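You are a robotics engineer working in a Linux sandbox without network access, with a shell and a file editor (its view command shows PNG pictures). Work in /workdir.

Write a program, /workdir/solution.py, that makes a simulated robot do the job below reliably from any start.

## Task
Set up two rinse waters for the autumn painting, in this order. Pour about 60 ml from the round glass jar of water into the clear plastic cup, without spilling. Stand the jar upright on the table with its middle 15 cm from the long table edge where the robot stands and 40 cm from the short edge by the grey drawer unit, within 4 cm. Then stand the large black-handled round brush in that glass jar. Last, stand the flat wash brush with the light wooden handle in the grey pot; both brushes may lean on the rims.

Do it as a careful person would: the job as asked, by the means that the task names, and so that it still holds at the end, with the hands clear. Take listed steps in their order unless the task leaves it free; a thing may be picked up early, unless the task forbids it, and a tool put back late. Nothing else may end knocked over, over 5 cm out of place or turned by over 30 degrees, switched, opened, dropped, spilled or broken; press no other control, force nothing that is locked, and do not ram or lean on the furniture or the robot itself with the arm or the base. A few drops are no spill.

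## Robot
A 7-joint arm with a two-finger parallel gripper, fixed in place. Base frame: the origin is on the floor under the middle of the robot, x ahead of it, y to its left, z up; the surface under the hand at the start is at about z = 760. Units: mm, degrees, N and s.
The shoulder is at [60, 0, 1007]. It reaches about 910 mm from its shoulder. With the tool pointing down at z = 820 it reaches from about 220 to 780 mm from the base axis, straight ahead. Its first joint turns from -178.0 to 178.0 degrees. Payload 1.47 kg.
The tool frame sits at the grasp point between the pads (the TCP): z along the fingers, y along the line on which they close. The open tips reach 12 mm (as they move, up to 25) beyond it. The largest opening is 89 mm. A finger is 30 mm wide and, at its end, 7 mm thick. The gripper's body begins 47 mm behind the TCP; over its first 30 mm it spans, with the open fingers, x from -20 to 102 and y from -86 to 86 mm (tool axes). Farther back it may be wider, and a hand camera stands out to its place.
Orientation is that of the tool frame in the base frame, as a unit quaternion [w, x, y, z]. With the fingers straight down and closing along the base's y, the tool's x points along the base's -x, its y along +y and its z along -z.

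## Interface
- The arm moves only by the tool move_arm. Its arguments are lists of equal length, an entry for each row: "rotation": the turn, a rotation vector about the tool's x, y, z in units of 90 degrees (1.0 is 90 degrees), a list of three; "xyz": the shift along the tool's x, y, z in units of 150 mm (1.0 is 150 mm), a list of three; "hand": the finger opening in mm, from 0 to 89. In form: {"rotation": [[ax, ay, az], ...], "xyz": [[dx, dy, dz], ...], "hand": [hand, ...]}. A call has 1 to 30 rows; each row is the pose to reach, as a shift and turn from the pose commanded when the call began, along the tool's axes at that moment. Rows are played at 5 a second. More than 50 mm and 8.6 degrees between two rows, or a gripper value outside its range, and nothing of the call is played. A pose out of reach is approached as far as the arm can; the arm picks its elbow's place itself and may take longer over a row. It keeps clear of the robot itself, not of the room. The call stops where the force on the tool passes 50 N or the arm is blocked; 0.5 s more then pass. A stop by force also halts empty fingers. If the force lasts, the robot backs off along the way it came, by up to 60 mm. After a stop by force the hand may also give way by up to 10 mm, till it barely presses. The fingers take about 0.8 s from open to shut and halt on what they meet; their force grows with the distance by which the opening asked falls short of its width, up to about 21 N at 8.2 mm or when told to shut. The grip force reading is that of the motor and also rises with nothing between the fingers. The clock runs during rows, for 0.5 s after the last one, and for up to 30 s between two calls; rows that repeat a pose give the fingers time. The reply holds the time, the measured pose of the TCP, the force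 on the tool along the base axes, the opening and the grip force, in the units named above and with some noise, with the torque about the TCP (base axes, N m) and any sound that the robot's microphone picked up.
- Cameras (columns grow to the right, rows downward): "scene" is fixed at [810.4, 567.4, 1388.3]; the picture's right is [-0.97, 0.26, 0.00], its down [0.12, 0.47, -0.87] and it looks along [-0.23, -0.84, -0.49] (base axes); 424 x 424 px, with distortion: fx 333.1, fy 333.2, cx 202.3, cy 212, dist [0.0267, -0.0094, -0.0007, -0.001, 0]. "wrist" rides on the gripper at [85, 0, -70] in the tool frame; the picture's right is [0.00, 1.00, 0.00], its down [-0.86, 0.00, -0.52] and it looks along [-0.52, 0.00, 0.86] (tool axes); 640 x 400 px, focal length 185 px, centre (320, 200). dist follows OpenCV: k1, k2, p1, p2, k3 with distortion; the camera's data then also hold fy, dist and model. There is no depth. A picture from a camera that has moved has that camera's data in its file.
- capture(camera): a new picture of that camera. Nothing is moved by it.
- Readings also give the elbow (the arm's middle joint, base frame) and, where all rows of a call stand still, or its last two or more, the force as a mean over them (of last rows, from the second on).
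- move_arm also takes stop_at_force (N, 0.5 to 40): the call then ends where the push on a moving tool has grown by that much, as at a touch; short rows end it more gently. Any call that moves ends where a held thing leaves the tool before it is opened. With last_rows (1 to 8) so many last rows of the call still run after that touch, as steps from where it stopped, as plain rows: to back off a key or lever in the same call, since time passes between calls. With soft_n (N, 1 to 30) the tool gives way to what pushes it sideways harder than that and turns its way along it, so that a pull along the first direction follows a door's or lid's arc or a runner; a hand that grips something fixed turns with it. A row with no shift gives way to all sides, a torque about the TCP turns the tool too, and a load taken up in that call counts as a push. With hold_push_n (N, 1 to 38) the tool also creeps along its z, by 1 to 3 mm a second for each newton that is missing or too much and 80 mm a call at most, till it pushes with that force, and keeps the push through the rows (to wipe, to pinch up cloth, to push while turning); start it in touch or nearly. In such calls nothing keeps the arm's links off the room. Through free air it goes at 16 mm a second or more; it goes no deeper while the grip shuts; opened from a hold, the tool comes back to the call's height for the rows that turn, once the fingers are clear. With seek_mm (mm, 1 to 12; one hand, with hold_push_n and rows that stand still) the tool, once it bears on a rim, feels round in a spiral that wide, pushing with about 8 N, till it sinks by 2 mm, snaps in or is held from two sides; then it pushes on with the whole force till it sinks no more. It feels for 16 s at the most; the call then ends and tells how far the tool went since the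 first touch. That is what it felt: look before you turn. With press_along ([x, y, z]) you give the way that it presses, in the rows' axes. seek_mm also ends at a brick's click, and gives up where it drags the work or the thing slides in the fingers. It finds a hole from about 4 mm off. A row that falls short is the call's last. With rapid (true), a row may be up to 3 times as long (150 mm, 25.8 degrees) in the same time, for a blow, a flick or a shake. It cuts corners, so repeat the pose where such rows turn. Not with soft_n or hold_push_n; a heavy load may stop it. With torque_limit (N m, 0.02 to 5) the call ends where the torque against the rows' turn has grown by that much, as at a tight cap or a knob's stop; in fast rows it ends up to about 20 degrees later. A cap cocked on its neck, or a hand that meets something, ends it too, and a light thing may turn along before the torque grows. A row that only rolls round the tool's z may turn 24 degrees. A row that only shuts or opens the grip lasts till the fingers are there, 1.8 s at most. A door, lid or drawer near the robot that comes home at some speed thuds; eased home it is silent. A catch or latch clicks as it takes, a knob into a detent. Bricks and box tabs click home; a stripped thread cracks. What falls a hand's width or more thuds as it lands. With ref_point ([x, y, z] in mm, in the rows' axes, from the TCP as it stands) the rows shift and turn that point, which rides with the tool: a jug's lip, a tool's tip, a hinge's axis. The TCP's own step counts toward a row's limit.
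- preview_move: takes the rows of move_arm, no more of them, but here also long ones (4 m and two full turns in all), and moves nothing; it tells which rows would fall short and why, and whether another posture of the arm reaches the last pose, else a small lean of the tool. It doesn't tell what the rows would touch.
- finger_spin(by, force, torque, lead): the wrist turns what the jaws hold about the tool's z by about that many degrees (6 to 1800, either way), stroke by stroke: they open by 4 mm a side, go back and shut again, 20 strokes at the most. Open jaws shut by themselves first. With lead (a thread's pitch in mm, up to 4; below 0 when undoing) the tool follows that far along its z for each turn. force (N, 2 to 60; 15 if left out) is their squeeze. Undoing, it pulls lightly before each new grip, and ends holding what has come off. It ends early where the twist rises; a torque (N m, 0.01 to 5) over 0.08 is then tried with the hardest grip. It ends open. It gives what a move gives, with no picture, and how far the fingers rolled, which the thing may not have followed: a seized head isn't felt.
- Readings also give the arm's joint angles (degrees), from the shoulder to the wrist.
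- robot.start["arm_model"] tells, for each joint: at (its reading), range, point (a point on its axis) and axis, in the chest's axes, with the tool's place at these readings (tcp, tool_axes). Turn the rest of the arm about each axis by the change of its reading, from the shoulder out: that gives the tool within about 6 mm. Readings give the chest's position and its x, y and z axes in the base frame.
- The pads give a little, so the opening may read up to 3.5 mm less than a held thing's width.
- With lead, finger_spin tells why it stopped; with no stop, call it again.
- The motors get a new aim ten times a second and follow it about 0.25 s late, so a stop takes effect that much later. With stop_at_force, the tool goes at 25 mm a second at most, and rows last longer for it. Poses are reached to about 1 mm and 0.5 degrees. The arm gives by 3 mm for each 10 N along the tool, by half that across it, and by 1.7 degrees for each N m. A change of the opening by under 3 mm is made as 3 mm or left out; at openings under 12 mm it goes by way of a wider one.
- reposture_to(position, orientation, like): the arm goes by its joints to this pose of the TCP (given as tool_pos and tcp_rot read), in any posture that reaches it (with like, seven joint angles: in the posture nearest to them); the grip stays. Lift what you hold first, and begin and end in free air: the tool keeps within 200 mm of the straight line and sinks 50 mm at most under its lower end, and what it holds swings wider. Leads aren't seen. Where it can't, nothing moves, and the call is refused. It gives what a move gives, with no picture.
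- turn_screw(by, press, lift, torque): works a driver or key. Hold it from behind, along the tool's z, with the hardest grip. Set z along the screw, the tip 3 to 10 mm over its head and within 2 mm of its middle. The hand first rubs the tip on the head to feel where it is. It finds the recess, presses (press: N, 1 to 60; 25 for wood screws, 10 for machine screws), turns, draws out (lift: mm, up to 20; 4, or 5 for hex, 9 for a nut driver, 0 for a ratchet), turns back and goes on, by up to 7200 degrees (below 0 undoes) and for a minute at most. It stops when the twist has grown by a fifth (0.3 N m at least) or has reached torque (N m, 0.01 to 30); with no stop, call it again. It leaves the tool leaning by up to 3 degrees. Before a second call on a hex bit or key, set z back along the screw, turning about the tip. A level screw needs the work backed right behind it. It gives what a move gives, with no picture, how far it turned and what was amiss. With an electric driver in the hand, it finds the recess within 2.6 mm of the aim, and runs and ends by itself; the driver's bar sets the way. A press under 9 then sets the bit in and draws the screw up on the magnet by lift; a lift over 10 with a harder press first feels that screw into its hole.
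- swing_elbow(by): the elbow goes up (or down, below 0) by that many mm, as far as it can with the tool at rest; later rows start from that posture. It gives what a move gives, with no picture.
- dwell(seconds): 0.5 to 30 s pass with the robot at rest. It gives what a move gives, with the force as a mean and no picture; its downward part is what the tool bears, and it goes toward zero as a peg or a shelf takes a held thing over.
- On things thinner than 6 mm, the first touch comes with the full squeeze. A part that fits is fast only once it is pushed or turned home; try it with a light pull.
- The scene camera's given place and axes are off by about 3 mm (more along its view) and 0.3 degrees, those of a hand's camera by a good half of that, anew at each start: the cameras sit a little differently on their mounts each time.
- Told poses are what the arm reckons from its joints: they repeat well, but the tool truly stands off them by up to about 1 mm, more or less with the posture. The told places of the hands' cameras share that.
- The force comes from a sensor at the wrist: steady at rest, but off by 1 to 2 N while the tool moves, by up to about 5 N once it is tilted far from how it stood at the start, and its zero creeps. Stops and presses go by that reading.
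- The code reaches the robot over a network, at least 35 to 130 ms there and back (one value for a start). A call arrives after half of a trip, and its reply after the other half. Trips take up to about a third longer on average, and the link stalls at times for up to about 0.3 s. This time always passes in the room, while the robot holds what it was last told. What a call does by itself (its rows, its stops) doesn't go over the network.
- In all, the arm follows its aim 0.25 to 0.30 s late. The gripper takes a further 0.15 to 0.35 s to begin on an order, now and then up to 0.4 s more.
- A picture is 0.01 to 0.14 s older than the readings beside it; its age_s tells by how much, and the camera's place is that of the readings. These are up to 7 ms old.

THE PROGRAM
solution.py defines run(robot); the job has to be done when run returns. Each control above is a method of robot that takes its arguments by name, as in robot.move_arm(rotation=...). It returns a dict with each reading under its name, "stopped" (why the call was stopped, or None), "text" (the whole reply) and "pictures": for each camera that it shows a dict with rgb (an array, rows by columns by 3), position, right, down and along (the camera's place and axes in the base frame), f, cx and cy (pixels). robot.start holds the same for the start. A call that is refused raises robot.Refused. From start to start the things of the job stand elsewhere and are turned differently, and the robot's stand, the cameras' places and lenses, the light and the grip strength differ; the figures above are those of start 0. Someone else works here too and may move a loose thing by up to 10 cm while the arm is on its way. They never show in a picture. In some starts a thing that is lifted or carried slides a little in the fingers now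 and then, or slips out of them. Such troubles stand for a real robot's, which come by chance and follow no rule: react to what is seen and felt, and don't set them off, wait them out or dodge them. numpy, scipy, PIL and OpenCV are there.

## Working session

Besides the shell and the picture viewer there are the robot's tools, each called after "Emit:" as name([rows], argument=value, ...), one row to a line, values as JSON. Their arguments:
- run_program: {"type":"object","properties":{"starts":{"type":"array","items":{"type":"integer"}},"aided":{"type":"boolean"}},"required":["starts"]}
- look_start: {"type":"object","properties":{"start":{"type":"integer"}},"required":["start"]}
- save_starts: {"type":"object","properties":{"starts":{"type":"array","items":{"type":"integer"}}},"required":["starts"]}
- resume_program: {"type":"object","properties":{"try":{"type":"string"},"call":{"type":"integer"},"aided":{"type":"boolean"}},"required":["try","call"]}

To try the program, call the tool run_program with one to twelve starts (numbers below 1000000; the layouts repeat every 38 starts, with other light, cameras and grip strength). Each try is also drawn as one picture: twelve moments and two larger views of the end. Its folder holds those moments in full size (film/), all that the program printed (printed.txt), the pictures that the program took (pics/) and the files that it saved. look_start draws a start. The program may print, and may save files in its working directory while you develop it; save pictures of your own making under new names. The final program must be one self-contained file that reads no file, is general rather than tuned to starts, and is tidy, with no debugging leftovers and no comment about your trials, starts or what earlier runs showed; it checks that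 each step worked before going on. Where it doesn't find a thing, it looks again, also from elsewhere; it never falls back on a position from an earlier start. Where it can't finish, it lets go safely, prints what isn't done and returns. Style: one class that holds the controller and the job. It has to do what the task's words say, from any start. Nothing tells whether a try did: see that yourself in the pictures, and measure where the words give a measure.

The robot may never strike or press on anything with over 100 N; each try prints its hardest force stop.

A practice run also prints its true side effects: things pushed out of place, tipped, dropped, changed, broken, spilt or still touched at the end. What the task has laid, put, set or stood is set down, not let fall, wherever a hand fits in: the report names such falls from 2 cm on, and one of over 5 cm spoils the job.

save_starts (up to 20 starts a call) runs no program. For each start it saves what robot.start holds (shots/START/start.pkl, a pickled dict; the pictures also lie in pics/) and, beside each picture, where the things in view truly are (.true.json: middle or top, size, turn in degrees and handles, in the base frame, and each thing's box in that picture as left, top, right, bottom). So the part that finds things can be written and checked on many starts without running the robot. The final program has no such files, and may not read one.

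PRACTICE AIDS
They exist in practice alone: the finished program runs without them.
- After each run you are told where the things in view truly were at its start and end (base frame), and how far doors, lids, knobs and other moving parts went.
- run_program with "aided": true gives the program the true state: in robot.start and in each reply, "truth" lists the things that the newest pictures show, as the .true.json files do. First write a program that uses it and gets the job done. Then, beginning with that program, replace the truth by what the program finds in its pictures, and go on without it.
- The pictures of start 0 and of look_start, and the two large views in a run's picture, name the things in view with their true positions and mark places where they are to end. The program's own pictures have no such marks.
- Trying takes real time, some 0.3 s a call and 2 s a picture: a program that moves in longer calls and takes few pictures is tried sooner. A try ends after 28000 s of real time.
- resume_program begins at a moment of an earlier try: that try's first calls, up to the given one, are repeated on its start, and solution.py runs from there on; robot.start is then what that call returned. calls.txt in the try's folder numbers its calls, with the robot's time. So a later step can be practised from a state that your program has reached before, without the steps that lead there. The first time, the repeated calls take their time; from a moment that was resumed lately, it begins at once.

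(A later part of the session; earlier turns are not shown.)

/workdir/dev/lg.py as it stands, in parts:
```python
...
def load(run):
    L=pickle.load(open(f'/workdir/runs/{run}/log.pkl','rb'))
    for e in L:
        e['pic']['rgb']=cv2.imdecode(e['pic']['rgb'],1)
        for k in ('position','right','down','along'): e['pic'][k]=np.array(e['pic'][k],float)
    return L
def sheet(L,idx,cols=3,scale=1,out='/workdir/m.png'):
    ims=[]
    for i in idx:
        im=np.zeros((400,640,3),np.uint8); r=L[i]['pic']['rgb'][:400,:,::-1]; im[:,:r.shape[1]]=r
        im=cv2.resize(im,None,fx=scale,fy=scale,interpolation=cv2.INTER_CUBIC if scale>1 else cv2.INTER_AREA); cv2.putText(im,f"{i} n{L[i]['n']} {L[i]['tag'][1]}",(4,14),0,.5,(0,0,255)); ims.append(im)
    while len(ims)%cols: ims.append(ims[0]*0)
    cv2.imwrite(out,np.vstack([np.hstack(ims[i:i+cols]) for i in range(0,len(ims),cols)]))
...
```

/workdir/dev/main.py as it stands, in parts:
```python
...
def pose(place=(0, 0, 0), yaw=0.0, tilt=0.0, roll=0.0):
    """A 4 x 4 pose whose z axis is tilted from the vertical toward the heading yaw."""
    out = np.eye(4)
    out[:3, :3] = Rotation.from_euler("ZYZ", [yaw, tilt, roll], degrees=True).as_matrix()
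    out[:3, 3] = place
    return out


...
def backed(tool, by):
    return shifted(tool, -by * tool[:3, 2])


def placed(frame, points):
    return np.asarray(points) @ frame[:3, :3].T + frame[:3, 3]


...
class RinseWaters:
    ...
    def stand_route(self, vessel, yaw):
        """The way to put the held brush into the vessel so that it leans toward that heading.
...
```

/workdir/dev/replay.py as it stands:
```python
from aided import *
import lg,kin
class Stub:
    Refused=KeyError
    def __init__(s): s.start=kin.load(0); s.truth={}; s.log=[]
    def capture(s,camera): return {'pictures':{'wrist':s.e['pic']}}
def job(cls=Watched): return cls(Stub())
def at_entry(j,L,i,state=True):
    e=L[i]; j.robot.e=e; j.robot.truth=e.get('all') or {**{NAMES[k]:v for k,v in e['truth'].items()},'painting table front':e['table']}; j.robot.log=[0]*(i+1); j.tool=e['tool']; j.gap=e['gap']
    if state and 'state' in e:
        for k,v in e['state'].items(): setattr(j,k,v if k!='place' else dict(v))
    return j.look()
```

Emit:
run_program(starts=[30,34,2,7,13], aided=true)

```text
start 30: the program ran to its end; ended at 313 s after 169 calls; force stops 0; side effects: none; picture: runs/013_start30/film.png
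truly, at the start (base frame, mm): glass water jar middle [958.0, -54.0, 808.0], turned -94.0 degrees; clear plastic cup middle [284.0, -84.0, 808.0], turned 61.0 degrees; painting table front top [325.0, 280.0, 760.0], turned -90.0 degrees; large round brush middle [517.0, 125.0, 766.0], turned 82.0 degrees; flat wash brush middle [580.0, -450.0, 766.0], turned 86.0 degrees; grey brush pot middle [346.0, -462.0, 820.0], turned -27.0 degrees
truly, at the end (base frame, mm): glass water jar middle [342.0, -211.0, 808.0], turned -75.0 degrees; clear plastic cup middle [284.0, -84.0, 808.0], turned 61.0 degrees; painting table front top [325.0, 280.0, 760.0], turned -90.0 degrees; large round brush middle [310.0, -211.0, 865.0], turned 1.0 degrees; flat wash brush middle [366.0, -459.0, 854.0], turned 14.0 degrees; grey brush pot middle [346.0, -462.0, 820.0], turned -27.0 degrees; rigger brush middle [490.0, -450.0, 763.0], turned 88.0 degrees; fine round brush middle [535.0, -450.0, 763.0], turned 93.0 degrees
truly, parts that move: easel top clamp slides from 0 (shut) to 85 (open) mm: -0 at the start, -0 to -0 on the way, -0 at the end; easel frame turns from 33 (shut) to 60 (open) degrees: 33.2 at the start, 33.2 to 33.2 on the way, 33.2 at the end; easel prop turns from 0 (shut) to -30 (open) degrees: 0.2 at the start, 0.2 to 0.2 on the way, 0.2 at the end; dial turns from 0 (shut) to 355 (open) degrees: 0 at the start, 0 to 0 on the way, 0 at the end; water spray bottle trigger turns from 0 (shut) to 20 (open) degrees: -0 at the start, -0 to -0 on the way, -0 at the end
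cam [-0.3 -0.7 -1. ] 0.65; corner [ 1.2 -4.7] 0.2 0.77 0.60; pot #3 2.8 0.63; cup #3 1.9 0.51; [n7 t14]; jar #4 0.9 0.48; jar #8 0.7 0.37; 
in jar 168.0 pitch 28 g86.4; SLID #10 g84.0 0.65; track True 5.8/2.7 tilt 2.6/2 g84.0 0.59; IN CUP None 0.11 after None; IN CUP 35.8 0.49 after 71.7; SLID #13 g81.6 0.50; SLID #14 g81.6 0.59; track True 11.4/3.1 tilt 0.2/1 g81.6 0.58; IN CUP 35.2 0.48 after 71.7; IN CUP 60.8 0.52 after 75.7; [n48 t119]; track True 11.4/3.1 tilt 0.1/1 g81.6 0.54; [n58 t133]; round #20 [-0.8 -1.9 -0.5] 0.93; round #21 [ 0.3 -1.5  0.1] 0.93; round #22 [ 4.5 -6.8  0. ] 0.78; Setback: the round brush is not where it was
round #23 [-0.7 -0.5 -0. ] 0.97; round #24 [-1.3 -1.1 -0.3] 0.96; round #25 [-0.1 -0.7 -0.1] 0.87; Setback: the round brush is not in the fingers
round #26 [ 2.1 -1.3 -0.5] 0.98; round #27 [ 1.6 -1.5 -0.3] 0.98; round #28 [ 0.8 -1.2 -0.2] 0.88; Setback: the round brush is not in the fingers
round #29 [ 1.7 -1.3 -0.2] 0.98; round #30 [ 0.8 -1.2 -0.2] 0.97; round #31 [ 0.9 -1.  -0.1] 0.90; jar #32 0.8 0.66; stands True 0.77 
; [n140 t262]; flat  #35 [-0.  -0.8 -0.6] 0.93; flat  #36 [ 1.6  0.5 -0.1] 0.93; flat  #37 [ 1.7  0.1 -0.1] 0.84; pot #38 2.7 0.57; stands True 0.85 
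; [n168 t311]; Done, with about 61 ml in the cup.
Traceback (most recent call last):
  File "/workdir/dev/aided.py", line 87, in run
    try: job.run()
         ~~~~~~~^^
  File "/workdir/dev/aided.py", line 81, in run
    s.rise(); s.grip(OPEN); r=routes[s.prepare(routes,0,OPEN,skip=['cup'])]
                                     ~~~~~~~~~^^^^^^^^^^^^^^^^^^^^^^^^^^^^
  File "/workdir/dev/main.py", line 568, in prepare
    raise Setback("no clear way was found")
main.Setback: no clear way was found

start 34: the program ran to its end; ended at 263 s after 120 calls; force stops 0; side effects: rinse cup tipped; spilled 65 ml or g; rinse cup was pushed out of place; rinse cup is still touched; something was spilt; picture: runs/013_start34/film.png
truly, at the start (base frame, mm): glass water jar middle [935.0, 84.0, 808.0], turned 120.0 degrees; clear plastic cup middle [235.0, 218.0, 808.0], turned -24.0 degrees; painting table front top [325.0, 580.0, 760.0], turned -90.0 degrees; large round brush middle [517.0, 425.0, 766.0], turned 82.0 degrees; flat wash brush middle [577.0, -139.0, 766.0], turned -86.0 degrees; grey brush pot middle [408.0, -142.0, 820.0], turned -90.0 degrees; water spray bottle trigger middle [709.0, -201.0, 940.0], turned to -0.0 degrees (shut 0.0, open 20.0); rigger brush middle [490.0, -150.0, 763.0], turned 88.0 degrees; colour swatch panel middle [520.0, 60.0, 762.0], turned -93.0 degrees; fine round brush middle [535.0, -150.0, 763.0], turned 93.0 degrees
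truly, at the end (base frame, mm): glass water jar middle [341.0, 90.0, 808.0], turned 9.0 degrees; clear plastic cup middle [216.0, 237.0, 936.0], turned 91.0 degrees; painting table front top [325.0, 580.0, 760.0], turned -90.0 degrees; large round brush middle [325.0, 63.0, 865.0], turned 60.0 degrees; flat wash brush middle [399.0, -160.0, 854.0], turned -119.0 degrees; grey brush pot middle [408.0, -142.0, 820.0], turned -90.0 degrees; colour swatch panel middle [520.0, 60.0, 762.0], turned -93.0 degrees
truly, parts that move: water spray bottle trigger turns from 0 (shut) to 20 (open) degrees: -0 at the start, -0 to -0 on the way, -0 at the end; dial turns from 0 (shut) to 355 (open) degrees: 0 at the start, 0 to 0 on the way, 0 at the end; easel frame turns from 33 (shut) to 60 (open) degrees: 33.2 at the start, 33.2 to 33.2 on the way, 33.2 at the end
cam [-0.8  2.   1.6] 0.68; corner [-3.7 -2.5] -0.4 0.69 0.84; pot #3 0.4 0.63; cup #3 1.9 0.51; [n7 t22]; jar #4 1.0 0.52; 
in jar 152.3 pitch 28 g85.1; IN CUP None 0.13 after None; IN CUP 52.1 0.47 after 74.2; IN CUP 70.3 0.51 after 75.6; [n41 t116]; SLID #15 g81.5 0.62; track True 13.2/1.8 tilt 1.6/1 g81.5 0.64; [n51 t136]; round #17 [ 226.6    2.4 -173.1] 0.83; Setback: no clear way was found
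round #18 [-1.1 -1.  -0.5] 0.90; round #19 [-1.3 -0.9 -0.1] 0.94; round #20 [ 4.1 -0.8 -0. ] 0.83; jar #21 1.1 0.63; stands True 0.74 
; [n85 t193]; flat  #24 [ 1.1 -0.1  0.3] 0.98; flat  #25 [1.6 0.2 0.4] 0.98; flat  #26 [2.  0.1 0.4] 0.86; pot #27 3.2 0.58; stands True 0.86 
; [n114 t241]; Done, with about 70 ml in the cup.

start 2: the program ran to its end; ended at 249 s after 124 calls; force stops 0; side effects: rinse cup tipped; spilled 64 ml or g; rinse cup was pushed out of place; rinse cup is still touched; something was spilt; picture: runs/013_start2/film.png
truly, at the start (base frame, mm): glass water jar middle [764.0, -199.0, 808.0], turned 20.0 degrees; clear plastic cup middle [474.0, 86.0, 808.0], turned 140.0 degrees; painting table front top [375.0, 180.0, 760.0], turned -90.0 degrees; large round brush middle [567.0, 25.0, 766.0], turned 82.0 degrees; flat wash brush middle [648.0, -551.0, 766.0], turned 104.0 degrees; grey brush pot middle [306.0, -446.0, 820.0], turned -104.0 degrees; colour swatch panel middle [570.0, -340.0, 762.0], turned -93.0 degrees
truly, at the end (base frame, mm): glass water jar middle [391.0, -315.0, 808.0], turned -109.0 degrees; clear plastic cup middle [475.0, 56.0, 936.0], turned -160.0 degrees; painting table front top [375.0, 180.0, 760.0], turned -90.0 degrees; large round brush middle [378.0, -343.0, 866.0], turned 61.0 degrees; flat wash brush middle [289.0, -456.0, 854.0], turned -153.0 degrees; grey brush pot middle [306.0, -446.0, 820.0], turned -104.0 degrees; easel frame middle [704.0, 284.0, 887.0], turned to 33.2 degrees (shut 33.0, open 60.0); autumn painting middle [698.0, 297.0, 898.0], turned -90.0 degrees; mixing tray middle [732.0, -3.0, 771.0], turned -91.0 degrees; paint palette middle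 [738.0, -6.0, 771.0], turned -91.0 degrees; table easel middle [730.0, 275.0, 784.0], turned -90.0 degrees
truly, parts that move: water spray bottle trigger turns from 0 (shut) to 20 (open) degrees: -0 at the start, -0 to -0 on the way, -0 at the end; easel frame turns from 33 (shut) to 60 (open) degrees: 33.2 at the start, 33.2 to 33.2 on the way, 33.2 at the end; dial turns from 0 (shut) to 355 (open) degrees: 0 at the start, 0 to 0 on the way, 0 at the end
cam [-0.5 -0.9 -1. ] 0.68; corner [-0.6 -7.2] -0.2 0.63 0.95; pot #3 1.8 0.66; cup #3 1.2 0.52; [n7 t14]; jar #4 0.9 0.72; 
in jar 154.4 pitch 28 g84.7; cup #12 1.5 0.41; IN CUP None 0.10 after None; IN CUP 51.1 0.45 after 73.9; IN CUP 67.8 0.54 after 75.4; [n40 t100]; [n49 t114]; round #17 [ 0.7  0.4 -0.1] 0.93; round #18 [-0.8 -0.7  0.1] 0.94; round #19 [-0.6  0.7  0.2] 0.84; jar #20 0.8 0.58; stands True 0.75 
; [n79 t163]; flat  #23 [-1.9  1.7 -0. ] 0.87; flat  #24 [ 7.1 -0.3  0. ] 0.90; flat  #25 False 0.62; Setback: the flat brush is not where it was
flat  #26 [-1.1  0.1 -1. ] 0.93; flat  #27 [-0.6  0.1 -0. ] 0.98; flat  #28 [ 2.6 -0.8 -0.1] 0.91; pot #29 1.6 0.55; stands True 0.83 
; [n118 t231]; Done, with about 68 ml in the cup.

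start 7: the program ran to its end; ended at 240 s after 117 calls; force stops 0; side effects: rinse cup tipped; spilled 64 ml or g; rinse cup was pushed out of place; rinse cup is still touched; something was spilt; picture: runs/013_start7/film.png
truly, at the start (base frame, mm): glass water jar middle [777.0, 65.0, 808.0], turned -116.0 degrees; clear plastic cup middle [330.0, 197.0, 808.0], turned -44.0 degrees; painting table front top [375.0, 430.0, 760.0], turned -90.0 degrees; large round brush middle [567.0, 275.0, 766.0], turned 82.0 degrees; flat wash brush middle [631.0, -363.0, 766.0], turned -87.0 degrees; grey brush pot middle [458.0, -196.0, 820.0], turned -84.0 degrees; colour swatch panel middle [570.0, -90.0, 762.0], turned -93.0 degrees
truly, at the end (base frame, mm): glass water jar middle [390.0, -61.0, 808.0], turned 109.0 degrees; clear plastic cup middle [349.0, 177.0, 937.0], turned 132.0 degrees; painting table front top [375.0, 430.0, 760.0], turned -90.0 degrees; large round brush middle [369.0, -83.0, 866.0], turned 45.0 degrees; flat wash brush middle [467.0, -173.0, 858.0], turned -108.0 degrees; grey brush pot middle [458.0, -196.0, 820.0], turned -84.0 degrees; colour swatch panel middle [570.0, -90.0, 762.0], turned -93.0 degrees; mixing tray middle [732.0, 247.0, 771.0], turned -91.0 degrees; paint palette middle [738.0, 244.0, 771.0], turned -91.0 degrees
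truly, parts that move: water spray bottle trigger turns from 0 (shut) to 20 (open) degrees: -0 at the start, -0 to -0 on the way, -0 at the end; easel frame turns from 33 (shut) to 60 (open) degrees: 33.2 at the start, 33.2 to 33.2 on the way, 33.2 at the end; dial turns from 0 (shut) to 355 (open) degrees: 0 at the start, 0 to 0 on the way, 0 at the end
cam [-0.6 -1.  -0.6] 0.68; corner [ 1.1 -6.3] 0.3 0.59 0.93; pot #3 1.2 0.67; cup #3 1.2 0.53; [n7 t11]; jar #4 0.8 0.71; 
in jar 151.3 pitch 28 g84.8; IN CUP None 0.04 after None; IN CUP 54.0 0.46 after 74.4; IN CUP 69.1 0.47 after 75.5; [n41 t101]; [n52 t126]; round #17 [ 1.1 -0.3 -0.1] 0.91; round #18 [1.6 0.7 0.2] 0.90; round #19 [-1.5  0.5  0.2] 0.86; jar #20 1.4 0.61; stands True 0.75 
; [n82 t174]; flat  #23 [ 0.9 -0.6  0.3] 0.98; flat  #24 [ 1.1 -0.1  0.3] 0.98; flat  #25 [ 0.3 -0.1  0.4] 0.94; pot #26 3.6 0.54; stands True 0.76 
; [n111 t221]; Done, with about 69 ml in the cup.

start 13: the program ran to its end; ended at 231 s after 125 calls; force stops 0; side effects: rinse cup tipped; spilled 64 ml or g; rinse cup was pushed out of place; rinse cup is still touched; something was spilt; picture: runs/013_start13/film.png
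truly, at the start (base frame, mm): glass water jar middle [940.0, -112.0, 808.0], turned 38.0 degrees; clear plastic cup middle [389.0, -190.0, 808.0], turned -2.0 degrees; painting table front top [325.0, 180.0, 760.0], turned -90.0 degrees; large round brush middle [517.0, 25.0, 766.0], turned 82.0 degrees; flat wash brush middle [447.0, -696.0, 766.0], turned -1.0 degrees; grey brush pot middle [242.0, -613.0, 820.0], turned -80.0 degrees; autumn painting middle [648.0, 297.0, 898.0], turned -90.0 degrees; easel frame middle [654.0, 284.0, 887.0], turned to 33.2 degrees (shut 33.0, open 60.0)
truly, at the end (base frame, mm): glass water jar middle [340.0, -310.0, 808.0], turned 57.0 degrees; clear plastic cup middle [403.0, -165.0, 937.0], turned -43.0 degrees; painting table front top [325.0, 180.0, 760.0], turned -90.0 degrees; large round brush middle [311.0, -324.0, 865.0], turned 24.0 degrees; grey brush pot middle [242.0, -613.0, 820.0], turned -80.0 degrees; colour swatch panel middle [520.0, -340.0, 762.0], turned -93.0 degrees; blue wash dish middle [690.0, -350.0, 781.0], turned -90.0 degrees; mixing tray middle [682.0, -3.0, 771.0], turned -91.0 degrees; paint palette middle [688.0, -6.0, 771.0], turned -91.0 degrees; rigger brush middle [490.0, -550.0, 763.0], turned 88.0 degrees; fine round brush middle [535.0, -550.0, 763.0], turned 93.0 degrees
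truly, parts that move: easel frame turns from 33 (shut) to 60 (open) degrees: 33.2 at the start, 33.2 to 33.2 on the way, 33.2 at the end; easel top clamp slides from 0 (shut) to 85 (open) mm: -0 at the start, -0 to -0 on the way, -0 at the end; water spray bottle trigger turns from 0 (shut) to 20 (open) degrees: -0 at the start, -0 to -0 on the way, -0 at the end
cam [ 1.  -2.1  1. ] 0.71; corner [ 1.7 -2.9] 0.2 0.78 0.40; pot #3 0.3 0.66; cup #3 0.7 0.51; [n7 t12]; jar #4 2.4 0.52; 
in jar 154.4 pitch 28 g84.8; IN CUP None 0.08 after None; IN CUP 50.6 0.53 after 73.9; IN CUP 68.0 0.57 after 75.5; [n40 t87]; [n49 t98]; round #17 [ 1.9  0.9 -0. ] 0.92; round #18 [1.5 0.7 0.2] 0.94; round #19 [ 9.1 -8.2 -0.2] 0.76; Setback: the round brush is not where it was
round #20 [0.3 1.6 0.6] 0.96; round #21 [1.2 1.4 0.5] 0.97; round #22 [-1.3  0.5  0.4] 0.88; jar #23 2.3 0.63;   !! call 85 ['play', 'feel', 'stand_brush', '<lambda>'] stopped in row 1: the held thing left the tool; the commanded pose is now the measured one
Setback: the round brush left the fingers
stands True 0.76 
; [n91 t165]; flat  #26 [ 2.2  1.5 -0. ] 0.96; flat  #27 [-1.2  0.6 -0.2] 0.99; flat  #28 [-1.1  0.3 -0.2] 0.94; pot #29 3.9 0.51; stands True 0.70 
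; [n119 t212]; Done, with about 68 ml in the cup.
```

```bash
cd /workdir/dev; cat > calls.py <<'EOF'
import pickle,numpy as np,sys
from main import *
np.set_printoptions(precision=1,suppress=True)
run=sys.argv[1]; rng=[tuple(map(int,a.split('-'))) for a in sys.argv[2:]]
C=pickle.load(open(f'/workdir/runs/{run}/calls.pkl','rb')); print(run)
for n,tag,r in C:
    if any(a<=n<=b for a,b in rng):
        w,x,y,z=r['tcp_rot']; R=Rotation.from_quat([x,y,z,w]).as_matrix()
        print('  ',n,tag[1:3],'t%.1f'%r['t'],r['tool_pos'],np.round(R[:,2]*57.3),r['finger_gap'],r['grasp_force'],r['contact_force'],(r['stopped'] or '')[:40])
EOF
python3 lg.py 013_start30 | sed -n 21,33p | cut -c1-150; python3 calls.py 013_start30 78-87 96-105 114-123; python3 calls.py 013_start13 76-88; python3 - <<'EOF'
import lg,cv2,numpy as np
L=[lg.load(r)[i] for r,i in (('013_start34',17),('013_start13',1),('013_start13',23),('013_start13',24),('013_start30',25),('013_start30',28))]
lg.sheet(L,range(6),2,1.2)
EOF
```

```text
20 61 t143 view [ 390.  137. 1027.] gap 88.7 | 
21 66 t153 take_brush [488.  59. 913.] gap 17.3 | 
22 68 t155 take_brush [497.  63. 820.] gap 17.3 | round brush [463. 103. 766.] y82 t0
23 73 t164 view [ 362.  107. 1027.] gap 88.7 | round brush [441.  94. 766.] y82 t0
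24 78 t174 take_brush [441.  23. 914.] gap 16.7 | 
25 80 t176 take_brush [439.  29. 819.] gap 16.7 | 
26 93 t194 view [ 414.  -10. 1027.] gap 88.7 | round brush [447.  93. 766.] y79 t45
27 98 t202 take_brush [435.  28. 913.] gap 16.7 | 
28 100 t204 take_brush [437.  32. 818.] gap 16.7 | 
29 113 t221 view [ 420.  -11. 1027.] gap 88.7 | round brush [454.  92. 766.] y78 t90
30 118 t229 take_brush [437.  12. 911.] gap 16.7 | 
31 120 t231 take_brush [441.  20. 818.] gap 16.7 | 
32 130 t247 stand_brush [ 359. -285. 1036.] gap 8.8 | round brush [ 403. -285.  986.] y0 t90
013_start30
   79 ['follow', 'move'] t176.3 [439.0, 29.2, 819.2] [ -6.  11. -56.] 16.7 0.0 [-0.2, -0.1, 0.1] 
   81 ['follow', 'move'] t178.1 [437.2, 32.3, 801.3] [ -5.  11. -56.] 16.7 0.0 [0.2, -0.7, 0.3] 
   82 ['feel', 'take_brush'] t180.0 [436.0, 35.5, 788.8] [ -5.  11. -56.] 16.7 0.1 [-0.2, 0.0, 1.0] stopped in row 7: the force on the tool 
   83 ['follow', 'move'] t180.8 [436.0, 35.4, 788.8] [ -5.  11. -56.] 16.7 0.1 [-0.2, -0.3, 0.3] 
   84 ['grip', 'take_brush'] t182.2 [435.9, 35.4, 789.8] [ -5.  11. -56.] 13.9 0.2 [-0.1, -0.2, 0.0] 
   85 ['feel', 'take_brush'] t183.3 [436.0, 35.4, 788.5] [ -5.  11. -56.] 13.9 0.2 [-0.1, -0.4, 1.0] stopped in row 2: the force on the tool 
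   86 ['follow', 'move'] t184.1 [436.3, 35.2, 789.7] [ -5.  11. -56.] 13.9 0.1 [-0.1, -0.5, -0.2] 
   87 ['grip', 'take_brush'] t185.4 [438.6, 34.9, 794.1] [ -5.  11. -56.] 0.0 22.0 [0.7, -1.8, 10.4] 
   96 ['follow', 'move'] t200.7 [436.3, 37.9, 1059.0] [  2.  10. -56.] 16.7 0.1 [0.3, -0.5, 0.2] 
   97 ['follow', 'move'] t202.1 [435.0, 27.7, 912.6] [  2.  10. -56.] 16.7 0.0 [0.0, -0.2, -0.1] 
   99 ['follow', 'move'] t204.0 [437.1, 32.2, 817.6] [  2.  10. -56.] 16.7 0.1 [0.1, -0.1, 0.0] 
   101 ['follow', 'move'] t205.6 [436.4, 34.4, 801.5] [  2.  10. -56.] 16.7 0.1 [0.3, 0.0, 0.0] 
   102 ['feel', 'take_brush'] t207.6 [437.6, 35.5, 787.2] [  2.   9. -57.] 16.7 0.1 [0.1, -0.5, 0.6] stopped in row 7: the force on the tool 
   103 ['follow', 'move'] t208.5 [437.1, 35.6, 788.4] [  2.   9. -57.] 16.7 0.1 [0.2, -0.3, 0.4] 
   104 ['grip', 'take_brush'] t209.9 [437.1, 35.7, 788.4] [  2.   9. -57.] 13.6 0.0 [0.1, -0.5, 0.0] 
   105 ['feel', 'take_brush'] t210.9 [437.5, 36.4, 787.4] [  2.   9. -56.] 13.6 0.0 [0.1, -0.1, 0.2] stopped in row 2: the force on the tool 
   114 ['follow', 'move'] t224.2 [420.3, -11.5, 1060.7] [  6.  22. -53.] 88.7 0.1 [0.4, -0.7, -0.3] 
   115 ['grip', 'take_brush'] t225.8 [420.3, -11.5, 1060.6] [  6.  22. -53.] 16.7 0.0 [0.4, -0.7, -0.5] 
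   116 ['follow', 'move'] t227.8 [443.3, 31.6, 1060.0] [  4.  19. -54.] 16.7 0.1 [0.5, -0.7, -0.1] 
   117 ['follow', 'move'] t229.2 [437.4, 12.4, 911.4] [  4.  20. -54.] 16.7 0.0 [0.7, -0.5, -0.2] 
   119 ['follow', 'move'] t231.3 [440.8, 19.9, 818.1] [  4.  19. -54.] 16.7 0.0 [0.4, -0.5, 0.2] 
   121 ['follow', 'move'] t233.1 [440.9, 26.8, 801.1] [  4.  19. -54.] 16.7 0.1 [0.5, -0.6, 0.0] 
   122 ['feel', 'take_brush'] t235.0 [442.3, 32.7, 788.9] [  4.  19. -54.] 16.7 0.1 [0.2, -0.4, 0.5] stopped in row 7: the force on the tool 
   123 ['follow', 'move'] t235.8 [441.7, 31.1, 789.0] [  4.  19. -54.] 16.7 0.0 [0.4, -0.5, 0.1] 
013_start13
   76 ['feel', 'take_brush'] t142.6 [447.1, -67.1, 787.3] [  1.  10. -56.] 13.7 0.0 [0.1, 0.4, 0.2] stopped in row 2: the force on the tool 
   77 ['follow', 'move'] t143.4 [446.7, -66.7, 788.1] [  1.  10. -56.] 13.7 0.2 [0.2, 0.4, -0.2] 
   78 ['grip', 'take_brush'] t144.8 [446.6, -66.7, 788.1] [  1.  10. -56.] 9.6 28.3 [0.2, 0.3, -0.1] 
   79 ['follow', 'move'] t147.6 [445.5, -68.2, 1058.3] [  1.  10. -56.] 9.6 27.7 [0.2, 0.1, -0.8] 
   80 ['follow', 'move'] t150.9 [378.3, -376.3, 1032.7] [-17.  -4. -54.] 9.6 28.3 [0.5, 0.5, 0.6] 
   82 ['follow', 'move'] t153.4 [303.5, -319.4, 1051.8] [-49. -13. -27.] 9.6 27.9 [0.5, -0.3, 1.8] 
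   83 ['follow', 'move'] t155.4 [295.4, -320.5, 942.9] [-44. -11. -35.] 9.6 27.7 [0.3, 0.1, 2.2] 
   85 ['feel', 'stand_brush'] t156.1 [295.5, -320.1, 942.6] [-44. -11. -35.] 0.0 22.8 [0.4, 0.2, 1.8] stopped in row 1: the held thing left th
   86 ['grip', 'recover'] t157.5 [295.6, -320.1, 942.6] [-44. -11. -35.] 20.0 0.1 [0.2, 0.2, 1.7] 
   87 ['follow', 'move'] t158.9 [341.8, -307.3, 999.0] [-44. -11. -35.] 20.0 0.0 [0.0, 0.3, 1.7] 
   88 ['follow', 'move'] t160.4 [305.9, -260.3, 1060.4] [-44. -12. -35.] 20.0 0.0 [0.4, 0.2, 2.1] 
```

View /workdir/m.png

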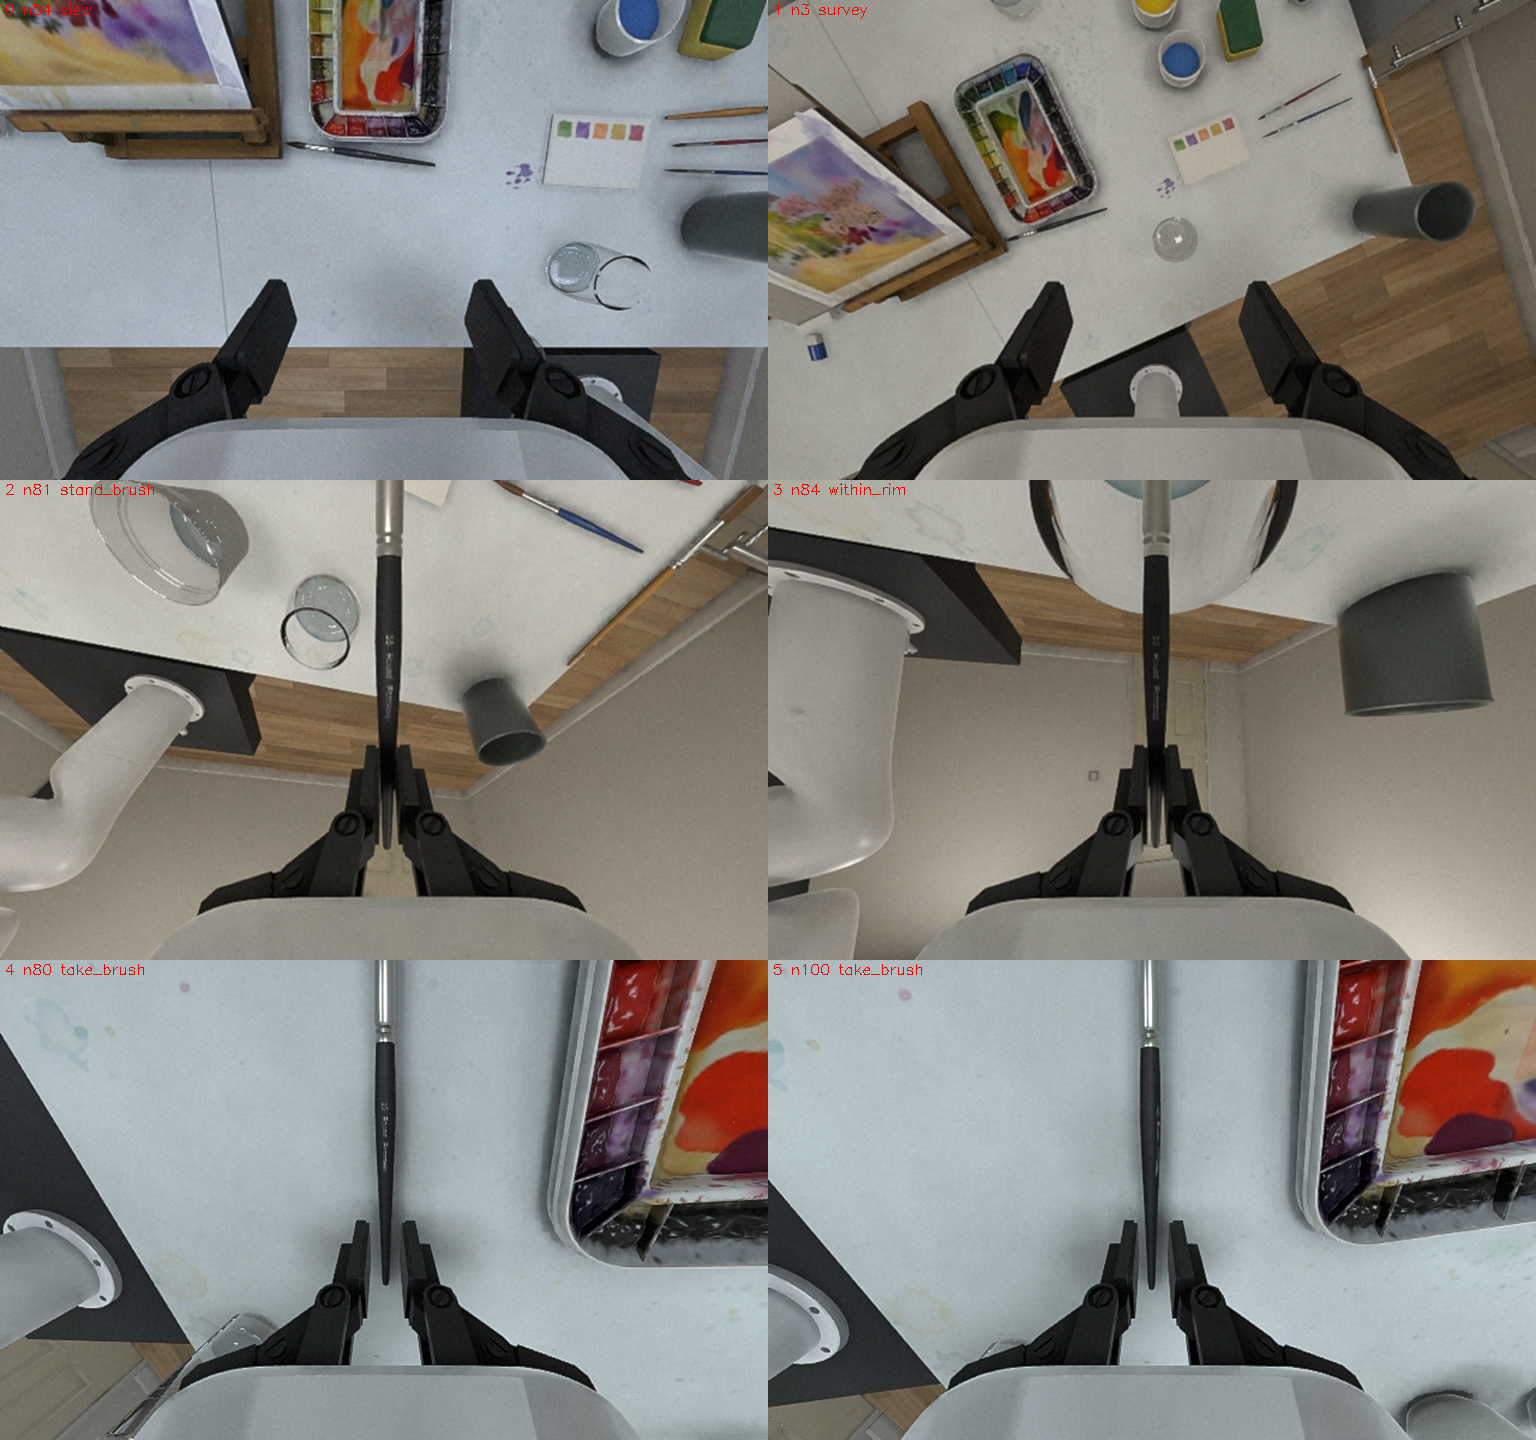

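```bash
cd /workdir/dev; python3 - <<'EOF'
from replay import *
j=job(RinseWaters)
for name,grips in (('round brush',(172,166)),('flat brush',(160,165,170))):
  v=BRUSHES[name]['vessel']; j.place={v:np.array([0.,0])}
  for grip in grips:
    out=[]
    for lean in (-3,0,3,6,10):
        sin,cos=np.sin(np.radians(lean)),np.cos(np.radians(lean))
        hold=backed(pose((0,0,grip),0,90+lean),(25*cos+15*abs(sin)-5.5)/cos); j.held=np.linalg.inv(hold)
        T=j.stand_route(v,0)[4]; c=placed(T,HAND[:,:3]); r,top=BULK[v]
        out.append((np.hypot(np.maximum(np.hypot(c[:,0],c[:,1])-r,0),np.maximum(c[:,2]-top,0))-HAND[:,3]).min())
    print(name,grip,np.array(out))
import glob
for run in sorted(glob.glob('/workdir/runs/01[123]*')):
    C=pickle.load(open(run+'/calls.pkl','rb'))
    print(run[-11:],[(r['finger_gap'],r['grasp_force']) for n,tag,r in C if tag[1:3]==['grip','take_brush'] and r['grasp_force']>5])
L=lg.load('013_start7'); import cv2
cv2.imwrite('/workdir/m.png',np.hstack([cv2.resize(L[i]['pic']['rgb'][:330,260:380,::-1].copy(),None,fx=3.5,fy=3.5,interpolation=cv2.INTER_CUBIC) for i in (19,20,25,26)]))
EOF
```

```text
round brush 172 [19.3 24.6 31.5 38.3 47.6]
round brush 166 [18.5 23.1 29.6 36.1 44.9]
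flat brush 160 [ 8.7  9.9 13.6 18.2 25.2]
flat brush 165 [ 6.2  8.4 13.2 18.5 26.3]
flat brush 170 [ 4.5  7.8 13.4 19.5 28. ]
/011_start0 [(9.2, 21.1)]
011_start30 [(0.0, 19.8), (8.5, 27.7)]
/011_start7 [(8.8, 23.2)]
/012_start0 [(9.2, 21.3), (9.2, 20.9)]
012_start30 [(8.8, 27.4), (9.2, 28.5)]
012_start34 [(9.2, 28.0), (9.5, 27.7)]
013_start13 [(9.6, 28.3), (8.8, 27.8)]
/013_start2 [(9.2, 27.9), (9.2, 27.8)]
013_start30 [(0.0, 22.0), (0.0, 22.1), (8.8, 28.0), (9.5, 28.0)]
013_start34 [(9.5, 28.0), (9.5, 27.6)]
/013_start7 [(8.8, 23.3), (8.8, 23.0)]
```

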